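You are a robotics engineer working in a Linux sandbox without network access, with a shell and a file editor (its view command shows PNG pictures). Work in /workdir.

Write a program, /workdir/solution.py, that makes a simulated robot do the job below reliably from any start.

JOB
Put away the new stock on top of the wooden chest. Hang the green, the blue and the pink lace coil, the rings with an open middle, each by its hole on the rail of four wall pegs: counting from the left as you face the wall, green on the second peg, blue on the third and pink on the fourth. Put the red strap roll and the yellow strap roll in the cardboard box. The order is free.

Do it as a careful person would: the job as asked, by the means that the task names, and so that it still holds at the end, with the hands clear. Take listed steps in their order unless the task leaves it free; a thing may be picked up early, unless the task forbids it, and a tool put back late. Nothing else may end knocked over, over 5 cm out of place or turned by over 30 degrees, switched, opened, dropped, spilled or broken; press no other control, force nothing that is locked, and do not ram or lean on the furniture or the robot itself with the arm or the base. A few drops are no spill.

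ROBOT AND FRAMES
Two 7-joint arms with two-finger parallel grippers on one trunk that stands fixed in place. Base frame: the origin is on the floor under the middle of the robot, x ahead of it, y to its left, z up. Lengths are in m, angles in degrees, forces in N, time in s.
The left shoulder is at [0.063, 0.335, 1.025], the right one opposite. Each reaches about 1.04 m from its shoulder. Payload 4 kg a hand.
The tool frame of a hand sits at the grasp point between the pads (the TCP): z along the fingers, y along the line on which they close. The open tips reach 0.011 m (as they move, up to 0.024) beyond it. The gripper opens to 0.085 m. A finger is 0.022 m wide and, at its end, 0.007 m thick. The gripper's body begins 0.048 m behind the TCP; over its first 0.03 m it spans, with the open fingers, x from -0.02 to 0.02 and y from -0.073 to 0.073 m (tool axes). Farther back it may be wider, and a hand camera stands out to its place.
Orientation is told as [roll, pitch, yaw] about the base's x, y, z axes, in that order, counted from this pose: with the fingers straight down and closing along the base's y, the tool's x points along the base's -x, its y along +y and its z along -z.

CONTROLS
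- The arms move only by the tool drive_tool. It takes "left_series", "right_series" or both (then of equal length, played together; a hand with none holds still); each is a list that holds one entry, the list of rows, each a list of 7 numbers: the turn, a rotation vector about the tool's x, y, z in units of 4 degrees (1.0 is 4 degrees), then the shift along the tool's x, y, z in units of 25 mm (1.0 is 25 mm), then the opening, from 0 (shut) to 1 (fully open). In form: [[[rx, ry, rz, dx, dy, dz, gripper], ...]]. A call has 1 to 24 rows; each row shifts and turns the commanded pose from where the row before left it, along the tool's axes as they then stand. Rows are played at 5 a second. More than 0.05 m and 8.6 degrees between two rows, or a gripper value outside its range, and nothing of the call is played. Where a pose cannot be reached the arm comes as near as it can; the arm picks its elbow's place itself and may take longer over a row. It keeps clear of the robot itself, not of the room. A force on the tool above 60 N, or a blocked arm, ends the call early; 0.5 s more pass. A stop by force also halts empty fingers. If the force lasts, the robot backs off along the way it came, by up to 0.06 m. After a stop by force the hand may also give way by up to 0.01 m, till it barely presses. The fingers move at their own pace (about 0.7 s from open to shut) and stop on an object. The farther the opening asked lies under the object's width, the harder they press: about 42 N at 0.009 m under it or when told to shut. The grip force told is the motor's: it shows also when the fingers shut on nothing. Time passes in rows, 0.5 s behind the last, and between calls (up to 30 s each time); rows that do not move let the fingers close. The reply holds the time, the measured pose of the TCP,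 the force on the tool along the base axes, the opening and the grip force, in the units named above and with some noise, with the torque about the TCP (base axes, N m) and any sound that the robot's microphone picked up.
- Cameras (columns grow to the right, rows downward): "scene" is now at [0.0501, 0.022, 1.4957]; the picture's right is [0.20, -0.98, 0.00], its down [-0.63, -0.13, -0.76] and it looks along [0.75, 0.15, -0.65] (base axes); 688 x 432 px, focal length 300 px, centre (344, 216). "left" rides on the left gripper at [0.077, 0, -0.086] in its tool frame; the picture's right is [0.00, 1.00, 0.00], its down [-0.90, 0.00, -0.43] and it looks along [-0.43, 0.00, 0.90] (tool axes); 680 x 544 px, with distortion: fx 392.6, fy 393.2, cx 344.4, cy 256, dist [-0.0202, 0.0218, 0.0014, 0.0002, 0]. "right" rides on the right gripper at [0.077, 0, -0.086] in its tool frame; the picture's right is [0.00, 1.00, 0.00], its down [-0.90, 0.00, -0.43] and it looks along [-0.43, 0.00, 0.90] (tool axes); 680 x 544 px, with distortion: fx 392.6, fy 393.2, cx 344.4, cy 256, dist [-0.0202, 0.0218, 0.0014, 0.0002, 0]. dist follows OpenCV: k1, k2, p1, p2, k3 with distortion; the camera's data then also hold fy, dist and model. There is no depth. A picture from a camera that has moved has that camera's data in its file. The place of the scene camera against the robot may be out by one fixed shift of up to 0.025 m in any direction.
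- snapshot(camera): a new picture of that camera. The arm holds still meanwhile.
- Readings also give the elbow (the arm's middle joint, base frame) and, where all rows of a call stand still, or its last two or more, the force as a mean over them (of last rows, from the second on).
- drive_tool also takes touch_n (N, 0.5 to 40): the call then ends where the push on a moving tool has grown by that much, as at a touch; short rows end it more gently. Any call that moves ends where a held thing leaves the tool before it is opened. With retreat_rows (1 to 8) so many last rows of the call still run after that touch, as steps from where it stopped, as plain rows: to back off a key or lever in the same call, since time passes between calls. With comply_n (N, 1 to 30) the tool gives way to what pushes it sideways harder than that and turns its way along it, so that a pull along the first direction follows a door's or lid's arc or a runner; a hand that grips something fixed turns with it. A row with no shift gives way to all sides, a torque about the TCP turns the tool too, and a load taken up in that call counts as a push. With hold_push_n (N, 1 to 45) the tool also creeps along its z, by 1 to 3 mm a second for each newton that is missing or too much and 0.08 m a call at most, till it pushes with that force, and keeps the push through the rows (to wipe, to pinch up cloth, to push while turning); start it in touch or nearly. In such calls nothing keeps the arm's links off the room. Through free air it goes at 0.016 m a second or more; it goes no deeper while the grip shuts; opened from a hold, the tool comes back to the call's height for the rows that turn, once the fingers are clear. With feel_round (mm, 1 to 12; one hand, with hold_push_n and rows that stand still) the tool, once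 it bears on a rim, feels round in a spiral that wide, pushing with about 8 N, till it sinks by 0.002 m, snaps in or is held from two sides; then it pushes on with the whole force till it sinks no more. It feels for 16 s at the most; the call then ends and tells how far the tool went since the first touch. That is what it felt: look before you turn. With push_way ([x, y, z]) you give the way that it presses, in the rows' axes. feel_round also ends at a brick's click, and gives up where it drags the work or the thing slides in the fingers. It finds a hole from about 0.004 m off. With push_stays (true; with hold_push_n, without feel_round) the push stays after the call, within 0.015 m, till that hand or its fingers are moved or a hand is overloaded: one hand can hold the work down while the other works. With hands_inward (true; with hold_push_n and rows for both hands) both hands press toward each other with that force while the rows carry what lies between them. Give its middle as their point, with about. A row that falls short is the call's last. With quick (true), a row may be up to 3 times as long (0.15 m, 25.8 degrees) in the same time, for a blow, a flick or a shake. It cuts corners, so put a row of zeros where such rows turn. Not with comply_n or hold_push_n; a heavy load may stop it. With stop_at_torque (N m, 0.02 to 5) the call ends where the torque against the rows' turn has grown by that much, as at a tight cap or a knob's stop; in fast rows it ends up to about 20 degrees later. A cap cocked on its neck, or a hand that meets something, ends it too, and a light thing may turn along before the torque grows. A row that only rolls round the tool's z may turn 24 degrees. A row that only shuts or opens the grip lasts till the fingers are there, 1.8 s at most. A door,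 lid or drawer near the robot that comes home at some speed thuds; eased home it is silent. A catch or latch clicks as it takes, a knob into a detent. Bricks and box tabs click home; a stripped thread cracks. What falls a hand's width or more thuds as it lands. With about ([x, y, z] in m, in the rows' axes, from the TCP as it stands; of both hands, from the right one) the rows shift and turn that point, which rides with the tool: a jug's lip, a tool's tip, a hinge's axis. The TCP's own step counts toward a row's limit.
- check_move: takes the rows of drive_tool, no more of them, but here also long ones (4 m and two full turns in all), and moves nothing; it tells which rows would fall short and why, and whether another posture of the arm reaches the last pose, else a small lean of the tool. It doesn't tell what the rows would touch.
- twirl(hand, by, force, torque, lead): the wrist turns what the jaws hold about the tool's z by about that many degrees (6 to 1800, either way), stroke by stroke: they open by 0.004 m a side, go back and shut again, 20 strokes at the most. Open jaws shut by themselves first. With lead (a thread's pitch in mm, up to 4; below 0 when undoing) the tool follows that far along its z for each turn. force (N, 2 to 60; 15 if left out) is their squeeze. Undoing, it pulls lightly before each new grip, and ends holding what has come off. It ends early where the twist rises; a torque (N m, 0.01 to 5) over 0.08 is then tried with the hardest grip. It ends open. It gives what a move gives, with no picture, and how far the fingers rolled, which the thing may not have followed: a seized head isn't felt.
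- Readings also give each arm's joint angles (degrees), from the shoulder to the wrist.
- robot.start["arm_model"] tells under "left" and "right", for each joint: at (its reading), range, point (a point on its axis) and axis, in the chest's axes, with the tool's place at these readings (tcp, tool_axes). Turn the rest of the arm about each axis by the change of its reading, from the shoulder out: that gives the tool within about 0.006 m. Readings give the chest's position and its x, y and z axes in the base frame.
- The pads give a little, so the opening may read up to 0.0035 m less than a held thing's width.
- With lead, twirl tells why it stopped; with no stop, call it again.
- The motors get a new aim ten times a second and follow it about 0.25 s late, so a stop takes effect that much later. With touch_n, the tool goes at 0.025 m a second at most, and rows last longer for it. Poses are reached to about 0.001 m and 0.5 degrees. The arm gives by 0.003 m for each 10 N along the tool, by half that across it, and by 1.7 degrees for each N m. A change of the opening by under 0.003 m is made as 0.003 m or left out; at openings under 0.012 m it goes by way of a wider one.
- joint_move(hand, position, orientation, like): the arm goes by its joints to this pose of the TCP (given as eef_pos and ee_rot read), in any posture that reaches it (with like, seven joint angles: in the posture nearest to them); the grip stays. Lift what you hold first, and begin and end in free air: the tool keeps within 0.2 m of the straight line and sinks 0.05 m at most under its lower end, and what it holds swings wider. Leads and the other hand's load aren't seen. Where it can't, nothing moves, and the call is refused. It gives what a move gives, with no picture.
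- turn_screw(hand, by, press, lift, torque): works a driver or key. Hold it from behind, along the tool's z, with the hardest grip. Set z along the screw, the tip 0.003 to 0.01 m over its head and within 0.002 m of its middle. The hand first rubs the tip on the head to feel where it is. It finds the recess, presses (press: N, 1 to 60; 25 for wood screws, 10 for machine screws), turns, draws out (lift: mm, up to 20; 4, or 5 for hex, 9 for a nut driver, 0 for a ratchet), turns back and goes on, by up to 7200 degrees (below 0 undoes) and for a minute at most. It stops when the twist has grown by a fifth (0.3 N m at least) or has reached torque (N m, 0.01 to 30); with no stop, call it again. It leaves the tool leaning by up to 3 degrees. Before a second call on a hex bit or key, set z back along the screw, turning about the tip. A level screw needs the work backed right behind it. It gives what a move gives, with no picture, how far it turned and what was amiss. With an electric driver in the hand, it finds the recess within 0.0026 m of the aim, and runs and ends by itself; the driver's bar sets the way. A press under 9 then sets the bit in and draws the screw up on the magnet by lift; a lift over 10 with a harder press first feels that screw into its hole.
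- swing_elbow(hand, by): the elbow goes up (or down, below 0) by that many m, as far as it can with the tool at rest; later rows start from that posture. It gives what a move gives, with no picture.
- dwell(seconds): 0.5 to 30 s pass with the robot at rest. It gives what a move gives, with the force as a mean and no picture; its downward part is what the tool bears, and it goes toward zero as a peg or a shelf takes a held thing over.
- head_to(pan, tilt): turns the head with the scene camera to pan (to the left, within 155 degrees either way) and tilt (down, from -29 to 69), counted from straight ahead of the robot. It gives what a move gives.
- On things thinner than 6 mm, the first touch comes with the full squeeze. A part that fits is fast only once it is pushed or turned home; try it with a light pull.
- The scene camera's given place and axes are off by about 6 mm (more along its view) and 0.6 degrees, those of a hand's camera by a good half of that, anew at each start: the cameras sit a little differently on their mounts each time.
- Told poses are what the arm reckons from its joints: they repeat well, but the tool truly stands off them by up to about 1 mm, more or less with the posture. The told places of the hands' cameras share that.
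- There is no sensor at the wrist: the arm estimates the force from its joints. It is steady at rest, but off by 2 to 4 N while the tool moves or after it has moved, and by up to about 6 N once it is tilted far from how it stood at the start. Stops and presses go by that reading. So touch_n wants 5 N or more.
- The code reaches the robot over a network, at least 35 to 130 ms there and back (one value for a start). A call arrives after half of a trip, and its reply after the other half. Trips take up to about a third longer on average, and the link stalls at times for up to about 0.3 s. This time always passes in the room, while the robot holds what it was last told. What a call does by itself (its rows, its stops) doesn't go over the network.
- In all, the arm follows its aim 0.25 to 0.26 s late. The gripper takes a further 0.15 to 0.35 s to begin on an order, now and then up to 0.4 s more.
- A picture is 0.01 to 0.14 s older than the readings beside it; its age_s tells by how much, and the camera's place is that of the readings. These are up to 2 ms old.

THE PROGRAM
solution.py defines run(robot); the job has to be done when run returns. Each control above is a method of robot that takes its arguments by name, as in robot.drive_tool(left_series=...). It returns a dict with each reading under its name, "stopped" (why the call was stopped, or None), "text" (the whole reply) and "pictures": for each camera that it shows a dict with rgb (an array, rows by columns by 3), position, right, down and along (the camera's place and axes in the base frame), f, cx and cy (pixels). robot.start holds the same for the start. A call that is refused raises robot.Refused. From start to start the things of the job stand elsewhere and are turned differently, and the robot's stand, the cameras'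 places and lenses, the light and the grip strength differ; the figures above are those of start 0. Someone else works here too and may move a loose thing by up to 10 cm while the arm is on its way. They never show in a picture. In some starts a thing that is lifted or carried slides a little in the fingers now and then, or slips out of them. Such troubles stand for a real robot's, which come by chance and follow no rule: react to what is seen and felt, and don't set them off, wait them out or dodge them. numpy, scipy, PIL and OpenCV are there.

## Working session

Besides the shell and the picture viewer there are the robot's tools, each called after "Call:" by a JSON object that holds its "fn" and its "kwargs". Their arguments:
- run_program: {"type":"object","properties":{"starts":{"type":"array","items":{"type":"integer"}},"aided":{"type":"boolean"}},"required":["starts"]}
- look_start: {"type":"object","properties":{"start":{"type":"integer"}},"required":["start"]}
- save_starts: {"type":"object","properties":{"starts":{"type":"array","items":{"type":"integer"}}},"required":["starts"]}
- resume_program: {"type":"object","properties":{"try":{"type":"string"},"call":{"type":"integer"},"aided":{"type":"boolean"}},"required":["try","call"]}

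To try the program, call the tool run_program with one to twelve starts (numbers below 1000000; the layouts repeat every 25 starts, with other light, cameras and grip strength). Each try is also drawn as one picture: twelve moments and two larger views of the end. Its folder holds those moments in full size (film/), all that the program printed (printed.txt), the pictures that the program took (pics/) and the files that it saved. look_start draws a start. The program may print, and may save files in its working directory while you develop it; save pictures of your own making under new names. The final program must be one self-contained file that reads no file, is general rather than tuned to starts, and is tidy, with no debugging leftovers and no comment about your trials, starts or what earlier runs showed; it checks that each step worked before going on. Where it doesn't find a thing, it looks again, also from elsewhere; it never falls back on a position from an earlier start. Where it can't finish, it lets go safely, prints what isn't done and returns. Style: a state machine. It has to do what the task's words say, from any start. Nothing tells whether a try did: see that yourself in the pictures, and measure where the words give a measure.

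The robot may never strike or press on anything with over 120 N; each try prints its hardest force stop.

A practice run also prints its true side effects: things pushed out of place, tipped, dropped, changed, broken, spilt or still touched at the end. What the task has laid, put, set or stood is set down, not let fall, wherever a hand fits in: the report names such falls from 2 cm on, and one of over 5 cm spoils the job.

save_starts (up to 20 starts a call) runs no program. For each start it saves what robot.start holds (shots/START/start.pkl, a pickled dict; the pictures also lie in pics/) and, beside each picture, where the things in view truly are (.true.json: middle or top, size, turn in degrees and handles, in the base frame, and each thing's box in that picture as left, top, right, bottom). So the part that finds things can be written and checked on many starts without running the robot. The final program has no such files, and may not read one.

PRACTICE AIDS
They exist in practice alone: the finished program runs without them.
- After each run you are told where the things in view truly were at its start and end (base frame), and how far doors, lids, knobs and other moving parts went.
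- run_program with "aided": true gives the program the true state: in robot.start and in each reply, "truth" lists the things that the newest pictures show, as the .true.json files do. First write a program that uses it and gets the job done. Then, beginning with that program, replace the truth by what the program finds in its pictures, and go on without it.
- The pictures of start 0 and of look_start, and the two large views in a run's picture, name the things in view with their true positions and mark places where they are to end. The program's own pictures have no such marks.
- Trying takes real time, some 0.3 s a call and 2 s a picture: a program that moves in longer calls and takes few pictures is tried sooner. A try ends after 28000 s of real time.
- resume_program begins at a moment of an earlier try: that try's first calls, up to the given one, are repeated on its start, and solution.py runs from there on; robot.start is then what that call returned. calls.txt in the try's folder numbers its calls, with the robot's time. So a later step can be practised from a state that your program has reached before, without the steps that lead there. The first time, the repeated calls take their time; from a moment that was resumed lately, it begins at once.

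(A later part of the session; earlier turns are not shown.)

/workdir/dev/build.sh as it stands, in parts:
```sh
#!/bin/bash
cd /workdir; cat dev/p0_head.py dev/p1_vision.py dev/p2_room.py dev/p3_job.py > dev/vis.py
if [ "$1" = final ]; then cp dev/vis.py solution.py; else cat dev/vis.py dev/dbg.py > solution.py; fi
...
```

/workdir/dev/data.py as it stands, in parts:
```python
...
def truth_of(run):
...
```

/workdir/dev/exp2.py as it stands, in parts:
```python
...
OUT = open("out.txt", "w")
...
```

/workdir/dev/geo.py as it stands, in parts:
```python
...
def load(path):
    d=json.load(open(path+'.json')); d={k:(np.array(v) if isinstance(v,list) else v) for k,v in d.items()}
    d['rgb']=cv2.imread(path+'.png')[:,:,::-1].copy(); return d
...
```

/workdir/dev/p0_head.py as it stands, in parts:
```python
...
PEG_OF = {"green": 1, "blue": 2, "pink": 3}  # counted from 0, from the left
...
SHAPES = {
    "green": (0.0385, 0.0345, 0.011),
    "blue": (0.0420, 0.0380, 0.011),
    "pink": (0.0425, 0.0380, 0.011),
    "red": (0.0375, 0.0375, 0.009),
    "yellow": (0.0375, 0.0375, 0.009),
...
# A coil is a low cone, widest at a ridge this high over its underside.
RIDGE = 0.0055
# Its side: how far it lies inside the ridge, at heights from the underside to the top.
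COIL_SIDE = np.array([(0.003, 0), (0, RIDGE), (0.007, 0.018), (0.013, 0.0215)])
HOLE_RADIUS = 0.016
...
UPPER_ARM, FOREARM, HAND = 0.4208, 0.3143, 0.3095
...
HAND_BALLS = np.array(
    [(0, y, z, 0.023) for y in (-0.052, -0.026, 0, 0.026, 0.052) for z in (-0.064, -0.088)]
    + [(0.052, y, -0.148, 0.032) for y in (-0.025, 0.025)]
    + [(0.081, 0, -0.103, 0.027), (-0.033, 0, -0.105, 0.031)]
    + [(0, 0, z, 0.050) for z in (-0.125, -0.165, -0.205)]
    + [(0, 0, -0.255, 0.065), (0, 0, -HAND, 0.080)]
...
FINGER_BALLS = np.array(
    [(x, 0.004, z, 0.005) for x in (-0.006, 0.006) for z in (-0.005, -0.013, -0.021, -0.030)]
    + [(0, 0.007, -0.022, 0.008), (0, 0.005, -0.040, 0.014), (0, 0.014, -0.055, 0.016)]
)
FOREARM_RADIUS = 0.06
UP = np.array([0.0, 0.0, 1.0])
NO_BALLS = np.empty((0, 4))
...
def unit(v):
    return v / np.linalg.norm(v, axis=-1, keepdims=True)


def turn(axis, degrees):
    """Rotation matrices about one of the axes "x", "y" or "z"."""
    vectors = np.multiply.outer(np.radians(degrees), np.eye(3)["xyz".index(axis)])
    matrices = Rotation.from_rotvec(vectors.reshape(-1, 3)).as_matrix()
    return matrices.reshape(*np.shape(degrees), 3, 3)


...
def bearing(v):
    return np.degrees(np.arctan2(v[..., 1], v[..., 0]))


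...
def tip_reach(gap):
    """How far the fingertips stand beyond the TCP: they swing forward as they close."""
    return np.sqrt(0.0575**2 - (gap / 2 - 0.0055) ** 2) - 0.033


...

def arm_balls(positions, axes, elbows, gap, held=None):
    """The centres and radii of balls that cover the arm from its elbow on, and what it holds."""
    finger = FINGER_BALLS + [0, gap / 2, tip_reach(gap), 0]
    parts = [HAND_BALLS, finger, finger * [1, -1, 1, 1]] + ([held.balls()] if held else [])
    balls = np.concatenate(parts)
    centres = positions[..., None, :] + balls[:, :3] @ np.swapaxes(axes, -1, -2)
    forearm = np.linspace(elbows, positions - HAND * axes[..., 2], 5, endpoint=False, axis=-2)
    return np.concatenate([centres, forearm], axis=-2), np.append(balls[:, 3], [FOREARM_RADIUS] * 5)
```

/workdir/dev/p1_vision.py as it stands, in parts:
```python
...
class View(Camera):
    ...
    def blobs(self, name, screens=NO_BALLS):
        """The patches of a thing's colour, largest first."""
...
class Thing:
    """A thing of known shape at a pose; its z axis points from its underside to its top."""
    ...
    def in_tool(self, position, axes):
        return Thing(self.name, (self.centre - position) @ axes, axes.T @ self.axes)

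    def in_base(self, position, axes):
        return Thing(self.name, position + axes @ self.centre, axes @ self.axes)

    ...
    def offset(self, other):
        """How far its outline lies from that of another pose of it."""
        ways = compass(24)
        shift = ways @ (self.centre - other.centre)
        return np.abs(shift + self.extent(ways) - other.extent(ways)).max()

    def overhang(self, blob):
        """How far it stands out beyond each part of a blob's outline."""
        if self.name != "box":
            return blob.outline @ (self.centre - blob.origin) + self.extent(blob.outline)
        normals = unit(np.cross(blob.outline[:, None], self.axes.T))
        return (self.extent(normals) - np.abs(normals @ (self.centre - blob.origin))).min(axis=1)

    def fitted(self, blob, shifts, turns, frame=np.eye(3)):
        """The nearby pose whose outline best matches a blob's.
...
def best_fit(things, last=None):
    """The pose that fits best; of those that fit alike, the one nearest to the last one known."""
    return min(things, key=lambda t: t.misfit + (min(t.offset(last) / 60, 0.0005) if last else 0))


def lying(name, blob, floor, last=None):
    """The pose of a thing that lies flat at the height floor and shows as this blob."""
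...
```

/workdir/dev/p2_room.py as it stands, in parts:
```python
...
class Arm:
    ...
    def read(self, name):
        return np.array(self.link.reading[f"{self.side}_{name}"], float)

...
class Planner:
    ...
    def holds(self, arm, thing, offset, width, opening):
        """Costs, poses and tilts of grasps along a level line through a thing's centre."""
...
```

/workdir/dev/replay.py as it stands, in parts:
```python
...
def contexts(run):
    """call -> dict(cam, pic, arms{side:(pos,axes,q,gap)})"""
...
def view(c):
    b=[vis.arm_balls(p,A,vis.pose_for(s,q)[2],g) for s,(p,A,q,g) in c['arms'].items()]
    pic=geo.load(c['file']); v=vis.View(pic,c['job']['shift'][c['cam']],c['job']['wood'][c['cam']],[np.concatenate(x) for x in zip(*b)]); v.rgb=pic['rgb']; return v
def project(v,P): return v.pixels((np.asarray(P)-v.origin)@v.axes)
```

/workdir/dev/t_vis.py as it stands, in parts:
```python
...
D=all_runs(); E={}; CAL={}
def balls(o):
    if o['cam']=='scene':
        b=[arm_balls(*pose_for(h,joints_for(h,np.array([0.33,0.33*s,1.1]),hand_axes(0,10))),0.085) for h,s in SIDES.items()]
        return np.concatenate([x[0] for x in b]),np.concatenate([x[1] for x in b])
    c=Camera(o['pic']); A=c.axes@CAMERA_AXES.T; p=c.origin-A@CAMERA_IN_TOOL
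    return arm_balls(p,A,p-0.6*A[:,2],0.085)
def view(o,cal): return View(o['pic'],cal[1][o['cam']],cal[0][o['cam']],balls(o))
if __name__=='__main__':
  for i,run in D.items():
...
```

```bash
cd /workdir/dev; python3 - <<'EOF'
import re
s=open('p0_head.py').read()
old=s[s.index('def arm_balls'):]
new='''def arm_balls(positions, axes, elbows, gap, held=None):
    """Balls (x, y, z, radius) that cover the arm from its elbow on, and what it holds."""
    finger = FINGER_BALLS + [0, gap / 2, tip_reach(gap), 0]
    parts = [HAND_BALLS, finger, finger * [1, -1, 1, 1], held.balls() if held else NO_BALLS]
    balls = np.concatenate(parts)
    centres = positions[..., None, :] + balls[:, :3] @ np.swapaxes(axes, -1, -2)
    forearm = np.linspace(elbows, positions - HAND * axes[..., 2], 5, endpoint=False, axis=-2)
    centres = np.concatenate([centres, forearm], axis=-2)
    radii = np.append(balls[:, 3], [FOREARM_RADIUS] * 5)
    return np.insert(centres, 3, radii, axis=-1)

'''
open('p0_head.py','w').write(s.replace(old,new))
s=open('replay.py').read().replace("[np.concatenate(x) for x in zip(*b)]","np.concatenate(b)"); open('replay.py','w').write(s)
s=open('t_vis.py').read().replace("return np.concatenate([x[0] for x in b]),np.concatenate([x[1] for x in b])","return np.concatenate(b)"); open('t_vis.py','w').write(s)
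EOF
cat p0_head.py p1_vision.py > vis.py
cat > mk_blobs.py <<'EOF'
from t_vis import *; import replay
CAL=pickle.load(open('cal.pkl','rb')); OUT=[]
for i,run in D.items():
    T=truth_of(run)
    for o in run:
        if o['tag']=='peg': continue
        v=view(o,CAL[i])
        now={}
        for name in SHAPES:
            if name not in T: continue
            c=np.array(T[name]['centre'])
            bl=[b for b in v.blobs(name) if np.linalg.norm(np.cross(c-b.origin,b.ray))<(0.04 if name!='box' else 0.13)]
            if bl: OUT.append(dict(i=i,tag=o['tag'].split()[0],name=name,blob=bl[0],c=c,yaw=T[name]['yaw'],right=v.axes[:,0]))
C=replay.contexts('010_start4')
for n,name,c,yaw in ((87,'green',[0.501,0.153,0.871],171),(106,'green',[0.579,0.041,0.871],162),(129,'blue',[0.511,-0.103,0.871],96),(145,'blue',[0.522,-0.103,0.871],96),(170,'pink',[0.494,-0.211,0.871],162),(186,'pink',[0.594,-0.086,0.871],138)):
    v=replay.view(C[n]); OUT.append(dict(i=4,tag='close',name=name,blob=v.blobs(name)[0],c=np.array(c),yaw=yaw,right=v.axes[:,0]))
for n in (34,39,42,43,46,47,50,51,59,70,74,75,81):
    v=replay.view(C[n]); c=np.array([0.733,0.269,0.885])
    bl=[b for b in v.blobs('box') if np.linalg.norm(np.cross(c-b.origin,b.ray))<0.13]
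    if bl: OUT.append(dict(i=n,tag='job'+C[n]['cam'][0],name='box',blob=bl[0],c=c,yaw=178,right=v.axes[:,0]))
pickle.dump(OUT,open('blobs.pkl','wb'))
EOF
python3 mk_blobs.py
cat > t_fit.py <<'EOF'
import pickle,sys; from vis import *
np.set_printoptions(precision=1,suppress=True,linewidth=200)
B=pickle.load(open('blobs.pkl','rb'))
def report(names):
  E={}
  for o in B:
    b=o['blob']; name=o['name']
    if name not in names or b.whole<(0.35 if name=='box' else 0.6): continue
    last=Thing(name,o['c']+[0.007,0.007,0],turn('z',o['yaw']+2)) if name=='box' else None
    t=lying(name,b,0.86,last); e=t.centre-o['c']; r=unit(o['right']*[1,1,0]); f=np.cross(UP,r)
    ey=(bearing(t.axes[:,0])-o['yaw']+90)%180-90 if name in PEG_OF or name=='box' else 0
    row=[e@f*1e3,e@r*1e3,e[2]*1e3,ey,t.misfit*1e3,t.doubt*1e3,10*(t.axes[2,2]<0)]
    E.setdefault((name,o['tag']),[]).append(row)
    if name=='box' and (o['tag'].startswith('job') or np.abs(row[:2]).max()>6 or t.misfit>0.002): print('   ',o['i'],o['tag'],'whole %.2f'%b.whole,np.array(row))
  for k,v in sorted(E.items()):
    v=np.array(v); print(k,len(v),'mean',v.mean(0),'sd',v.std(0)[:5],'max',np.abs(v).max(0)[:6])
if __name__=='__main__': report(sys.argv[1:])
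EOF
time python3 t_fit.py box green blue pink
```

```text
    1 over whole 0.38 [  7.7  -7.9   0.  -71.5   2.3  21.7   0. ]
    1 head whole 0.99 [-4.4  4.5  0.2  1.8  2.1 13.4  0. ]
    2 over whole 0.80 [-6.6  2.7  0.1 -0.3  0.9 11.2  0. ]
    2 head whole 1.00 [-4.8  2.4 -0.1 -1.4  2.1 15.6  0. ]
    3 head whole 1.00 [-8.2  2.6 -0.1  0.3  1.6 15.8  0. ]
    4 over whole 0.70 [-6.2  3.4  0.1  0.6  1.1 12.5  0. ]
    4 head whole 1.00 [-3.7  6.  -0.1  0.5  1.5 14.8  0. ]
    6 head whole 0.71 [-4.4 11.4  0.3  3.1  3.4 19.3  0. ]
    7 head whole 0.88 [-0.7  4.7 -0.   0.8  2.2 18.3  0. ]
    8 head whole 0.90 [-9.8  3.2  0.1  1.1  1.7 16.7  0. ]
    9 over whole 0.47 [-2.5 46.1  0.3 -0.3  1.9 18.2  0. ]
    10 over whole 0.76 [-15.6  -2.   -0.4  -0.7   1.3  13.    0. ]
    10 head whole 1.00 [-14.8   5.4  -0.1   1.    1.2  14.7   0. ]
    10 look whole 0.39 [-70.8  94.1   0.    8.    inf   0.    0. ]
    11 head whole 1.00 [-8.2  2.9  0.   1.1  1.  13.5  0. ]
    39 jobs whole 0.92 [-6.7 10.6 -0.1  0.8  1.9 15.9  0. ]
    42 jobs whole 0.91 [-7.8 10.3 -0.2 -0.1  1.3 16.   0. ]
    43 jobl whole 0.37 [0.6 1.5 0.5 0.  0.2 5.7 0. ]
    46 jobs whole 0.83 [-3.6  9.2 -0.   0.9  1.3 17.4  0. ]
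    47 jobl whole 0.54 [ 1.3  0.5 -0.2  0.3  0.4  4.   0. ]
    50 jobs whole 0.84 [-2.7  8.8  0.   1.2  1.1 17.3  0. ]
    51 jobl whole 0.51 [ 1.2  0.7 -0.1  0.2  0.2  4.2  0. ]
    59 jobs whole 1.00 [-6.3  9.6 -0.1  0.6  2.  14.4  0. ]
    74 jobs whole 0.84 [-6.2 11.  -0.1  0.3  1.8 17.4  0. ]
    75 jobl whole 0.62 [0.6 0.2 0.3 0.4 0.2 3.5 0. ]
    81 jobs whole 1.00 [-6.4  9.4 -0.2  1.   1.8 14.7  0. ]
('blue', 'close') 2 mean [-1.1  0.1 -1.1 -2.2  0.4  1.8  0. ] sd [0.3 1.7 0.3 0.8 0. ] max [1.4 1.8 1.4 3.  0.4 1.9]
('blue', 'head') 12 mean [ 0.6  0.5 -0.   0.7  0.6 12.1  0. ] sd [2.4 2.  0.  7.6 0.1] max [ 4.   3.5  0.1 17.7  0.8 13.5]
('blue', 'look') 30 mean [-1.2 -0.2 -0.2 -3.3  0.3  3.7  0.3] sd [1.2 1.7 0.2 4.1 0.1] max [ 4.1  5.3  0.7 16.3  0.8  9. ]
('blue', 'over') 24 mean [-1.4 -0.4 -0.1 -2.4  0.4  6.8  2.1] sd [3.5 2.9 0.1 6.7 0.3] max [10.9  9.8  0.2 16.9  1.6  9.3]
('box', 'head') 12 mean [-4.9  4.3  0.   0.7  1.8 15.3  0. ] sd [4.5 2.4 0.2 1.3 0.6] max [14.8 11.4  0.3  3.1  3.4 19.3]
('box', 'jobl') 4 mean [0.9 0.8 0.1 0.2 0.3 4.3 0. ] sd [0.3 0.5 0.3 0.1 0.1] max [1.3 1.5 0.5 0.4 0.4 5.7]
('box', 'jobs') 7 mean [-5.7  9.9 -0.1  0.7  1.6 16.1  0. ] sd [1.7 0.7 0.1 0.4 0.3] max [ 7.8 11.   0.2  1.2  2.  17.4]
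('box', 'look') 22 mean [-2.7  4.7  0.   0.2  inf  5.5  0. ] sd [14.9 19.6  0.4  1.8  nan] max [70.8 94.1  1.5  8.   inf  9.9]
('box', 'over') 24 mean [-1.   2.7  0.2 -2.8  1.1 10.8  0. ] sd [ 4.5  9.5  0.4 14.3  0.4] max [15.6 46.1  1.1 71.5  2.3 21.7]
('green', 'close') 2 mean [-1.6  0.2  1.5 -5.5  0.8  1.8  0. ] sd [0.5 0.3 0.  0.3 0. ] max [2.1 0.5 1.5 5.9 0.8 1.8]
('green', 'head') 12 mean [-0.2  1.4  0.  -1.8  0.6 12.   0.8] sd [ 3.7  1.6  0.  10.7  0.2] max [ 9.7  4.8  0.1 21.   1.1 13.4]
('green', 'look') 26 mean [-0.5 -0.1 -0.  -6.4  0.5  4.1  1.9] sd [ 1.1  2.3  0.2 19.6  0.5] max [ 3.   7.5  0.4 87.6  2.7  8.3]
('green', 'over') 23 mean [-1.2 -0.3 -0.  -4.6  0.5  6.7  3. ] sd [ 3.3  3.   0.1 15.8  0.2] max [ 8.8  8.6  0.2 60.8  1.1  9.4]
('pink', 'close') 2 mean [-2.5  0.9 -0.2  5.1  0.2  1.9  0. ] sd [0.1 0.3 0.1 0.  0. ] max [2.6 1.2 0.3 5.1 0.2 1.9]
('pink', 'head') 12 mean [ 1.3 -0.4  0.   5.9  0.6 12.5  0.8] sd [3.  2.  0.  8.3 0.2] max [ 6.3  4.7  0.1 18.4  0.8 14.4]
('pink', 'look') 21 mean [-0.7 -1.6  0.1  2.1  0.4  3.5  1.9] sd [1.3 2.8 0.3 7.4 0.2] max [ 3.6  8.7  0.6 17.8  1.3  5.4]
('pink', 'over') 19 mean [-1.7 -1.7  0.1  5.9  0.4  6.6  4.2] sd [3.3 2.5 0.1 4.3 0.1] max [ 8.8  8.2  0.2 13.6  0.6 10.7]
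numpy/_core/_methods.py:190: RuntimeWarning: invalid value encountered in subtract
  x = asanyarray(arr - arrmean)

real	0m16.708s
user	0m16.877s
sys	0m0.044s
```

```bash
cd /workdir/dev; cat > t_shape.py <<'EOF'
import pickle,vis; from vis import *
from scipy.optimize import least_squares
np.set_printoptions(precision=1,suppress=True,linewidth=200)
B=[o for o in pickle.load(open('blobs.pkl','rb')) if o['name'] in PEG_OF and o['blob'].whole>0.9 and o['tag'] in('look','close')]
off={'green':-4,'blue':-3,'pink':5}
for it in range(3):
    T=[Thing(o['name'],o['c'],turn('z',o['yaw']+off[o['name']])).fitted(o['blob'],(0.002,0.002,0.0003),(0,0,4)) for o in B]
    def setp(p):
        for k,n in enumerate(PEG_OF): SHAPES[n]=(p[2*k]/1e3,p[2*k+1]/1e3,0.011)
        COIL_SIDE[0,0]=p[6]/1e3; COIL_SIDE[1,1]=p[7]/1e3; COIL_SIDE[2,0]=p[8]/1e3; COIL_SIDE[3,0]=p[9]/1e3
    def res(p):
        setp(p); r=[]
        for o,t in zip(B,T):
            b=o['blob']; g=t.overhang(b)-b.pixel*np.linalg.norm(t.centre-b.origin)
            J=b.outline[:,:2]; d=np.linalg.solve(J.T@J+0.3*np.eye(2),J.T@g+0.3*(t.centre-o['c'])[:2])
            w=2 if o['tag']=='close' else 1
            r+=[w*(g-J@d)*1e3,((t.centre-o['c'])[:2]-d)*1e3*0.55]
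        return np.concatenate(r+[0.3*(p[6:]-[3,5.5,7,13])])
    p0=np.array([x*1e3 for n in PEG_OF for x in SHAPES[n][:2]]+[COIL_SIDE[0,0]*1e3,COIL_SIDE[1,1]*1e3,COIL_SIDE[2,0]*1e3,COIL_SIDE[3,0]*1e3])
    s=least_squares(res,p0,loss='soft_l1',diff_step=1e-3); setp(s.x); print(s.x,np.abs(s.fun).mean().round(3),len(B))
EOF
python3 t_shape.py
```

```text
[38.6 34.  41.3 37.  42.2 38.5  3.   6.8  4.6 13. ] 0.438 60
[38.6 33.9 41.3 36.9 42.2 38.5  2.7  6.8  4.5 13. ] 0.434 60
[38.6 33.9 41.3 36.9 42.2 38.5  2.7  6.8  4.5 13. ] 0.433 60
```

```bash
cd /workdir/dev; python3 - <<'EOF'
def sub(path, old, new):
    s=open(path).read(); assert s.count(old)==1, (path, old, s.count(old)); open(path,'w').write(s.replace(old,new))
sub('p0_head.py','''    "green": (0.0385, 0.0345, 0.011),
    "blue": (0.0420, 0.0380, 0.011),
    "pink": (0.0425, 0.0380, 0.011),''','''    "green": (0.0385, 0.0340, 0.011),
    "blue": (0.0415, 0.0372, 0.011),
    "pink": (0.0422, 0.0383, 0.011),''')
sub('p0_head.py','RIDGE = 0.0055','RIDGE = 0.006')
sub('p0_head.py','(0.007, 0.018)','(0.0055, 0.018)')
sub('p1_vision.py','''    """The pose that fits best; of those that fit alike, the one nearest to the last one known."""
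    return min(things, key=lambda t: t.misfit + (min(t.offset(last) / 60, 0.0005) if last else 0))
''','''    """The pose that fits best; of those that fit alike, one upright and near the last one known."""

    def score(thing):
        surprise = (thing.axes[2, 2] < 0) + (min(thing.offset(last) / 0.03, 1) if last else 0)
        return thing.misfit + 0.0005 * surprise

    return min(things, key=score)
''')
EOF
cat p0_head.py p1_vision.py > vis.py; python3 t_fit.py green blue pink
cat > t_hand.py <<'EOF'
from replay import *; from vis import *
np.set_printoptions(precision=1,suppress=True,linewidth=200)
C=contexts('010_start4')
def lt(h): a=h.axes[:,2]*np.sign(h.axes[2,2]); return np.degrees(np.arctan2(-a[0],a[2]))
for name,side,c,yaw,seq in (('green','left',[0.579,0.041,0.871],158,((106,None),(113,[0.745,0.09,1.169]),(115,[0.829,0.09,1.157]))),('blue','right',[0.522,-0.103,0.871],93,((145,None),(153,[0.75,-0.072,1.173]),(155,[0.744,-0.072,1.173]),(157,[0.828,-0.071,1.161]))),('pink','right',[0.594,-0.086,0.871],143,((186,None),(193,[0.745,-0.229,1.172]),(195,[0.828,-0.229,1.16])))):
    held=None
    for n,tr in seq:
        p,A=C[n]['arms'][side][:2]; v=view(C[n])
        prior=Thing(name,np.array(c),turn('z',yaw)) if held is None else held.in_base(p,A)
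        t=best_fit([prior.fitted(b,(0.008,0.001 if held else 0.008,0.002),(3,8,20),A) for b in v.blobs(name)]); held=t.in_tool(p,A)
        print(name,n,held.centre*1e3,'err in tool',(t.centre-(tr or c))@A*1e3,'lt %.0f mf %.1f'%(lt(held),t.misfit*1e3))
EOF
python3 t_hand.py
```

```text
('blue', 'close') 2 mean [-0.4  0.  -0.9 -1.1  0.2  1.8  0. ] sd [0.4 1.7 0.4 2.1 0. ] max [0.7 1.7 1.2 3.2 0.3 1.9]
('blue', 'head') 12 mean [-0.2  0.5 -0.  -0.5  0.6 12.   0. ] sd [2.4 2.  0.  4.  0.1] max [ 4.8  3.7  0.1  9.2  0.7 13.5]
('blue', 'look') 30 mean [-1.3  0.   0.1 -2.8  0.3  3.7  0. ] sd [1.1 1.5 0.2 3.  0.1] max [ 4.   3.4  0.3 13.7  0.9  9. ]
('blue', 'over') 24 mean [-0.9 -0.6 -0.  -3.   0.4  6.8  0. ] sd [2.2 1.8 0.  4.3 0.3] max [ 6.5  5.   0.1 17.7  1.6  9.3]
('green', 'close') 2 mean [-1.2  0.1  1.2 -5.9  0.5  1.7  0. ] sd [0.5 0.3 0.  0.  0. ] max [1.6 0.5 1.2 5.9 0.5 1.7]
('green', 'head') 12 mean [-0.4  1.5  0.  -1.5  0.6 12.   0. ] sd [2.5 1.8 0.  9.  0.1] max [ 6.6  5.   0.1 17.2  0.9 13.4]
('green', 'look') 26 mean [-0.6  0.3  0.1 -7.7  0.5  4.1  0. ] sd [ 1.4  1.4  0.2 18.4  0.5] max [ 4.3  5.7  0.5 89.7  2.8  8.3]
('green', 'over') 23 mean [-0.4 -0.3  0.  -5.9  0.5  6.7  0. ] sd [ 2.9  1.7  0.1 13.6  0.2] max [ 9.3  4.   0.2 57.9  1.1  9.4]
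('pink', 'close') 2 mean [-2.1  0.9 -1.1  3.8  0.3  1.9  0. ] sd [0.1 0.3 0.  0.  0. ] max [2.2 1.3 1.1 3.8 0.3 1.9]
('pink', 'head') 12 mean [ 1.2 -0.4  0.   6.7  0.5 12.5  0. ] sd [2.9 2.2 0.  5.  0.1] max [ 5.4  5.   0.1 12.   0.7 14.3]
('pink', 'look') 21 mean [-0.7 -0.9  0.2  1.9  0.4  3.5  0. ] sd [1.1 1.3 0.1 5.2 0.2] max [ 2.7  4.3  0.4 16.9  1.2  5.4]
('pink', 'over') 19 mean [-0.4 -1.7  0.1  6.2  0.4  6.6  0. ] sd [2.  2.  0.  4.5 0. ] max [ 4.5  6.8  0.2 19.1  0.5 10.7]
green 106 [-0.2  0.3  8.4] err in tool [-0.3 -0.1 -1.8] lt 23 mf 0.4
green 113 [ 0.5 -0.2  8.2] err in tool [ 1.1 -0.2 -3.5] lt 22 mf 0.1
green 115 [ 0.5 -0.4  8.2] err in tool [ 1.6 -0.  -3.3] lt 22 mf 0.1
blue 145 [-1.6  0.7  7.1] err in tool [-0.9  1.9  0.6] lt 21 mf 0.2
blue 153 [-2.   0.6 10.8] err in tool [-1.4 -2.2 -4.9] lt 13 mf 0.3
blue 155 [-2.2  0.8 12.1] err in tool [-1.9 -2.9 -4.3] lt 15 mf 0.3
blue 157 [-2.4  0.6 12.9] err in tool [-2.  -1.8 -2.5] lt 18 mf 0.2
pink 186 [-1.2  0.5  7.7] err in tool [-2.7  1.5  1. ] lt 20 mf 0.2
pink 193 [-1.8  1.   7.9] err in tool [-2.2 -0.1 -0.6] lt 20 mf 0.2
pink 195 [-2.2  1.   8. ] err in tool [-2.3  0.1  0.4] lt 20 mf 0.2
```

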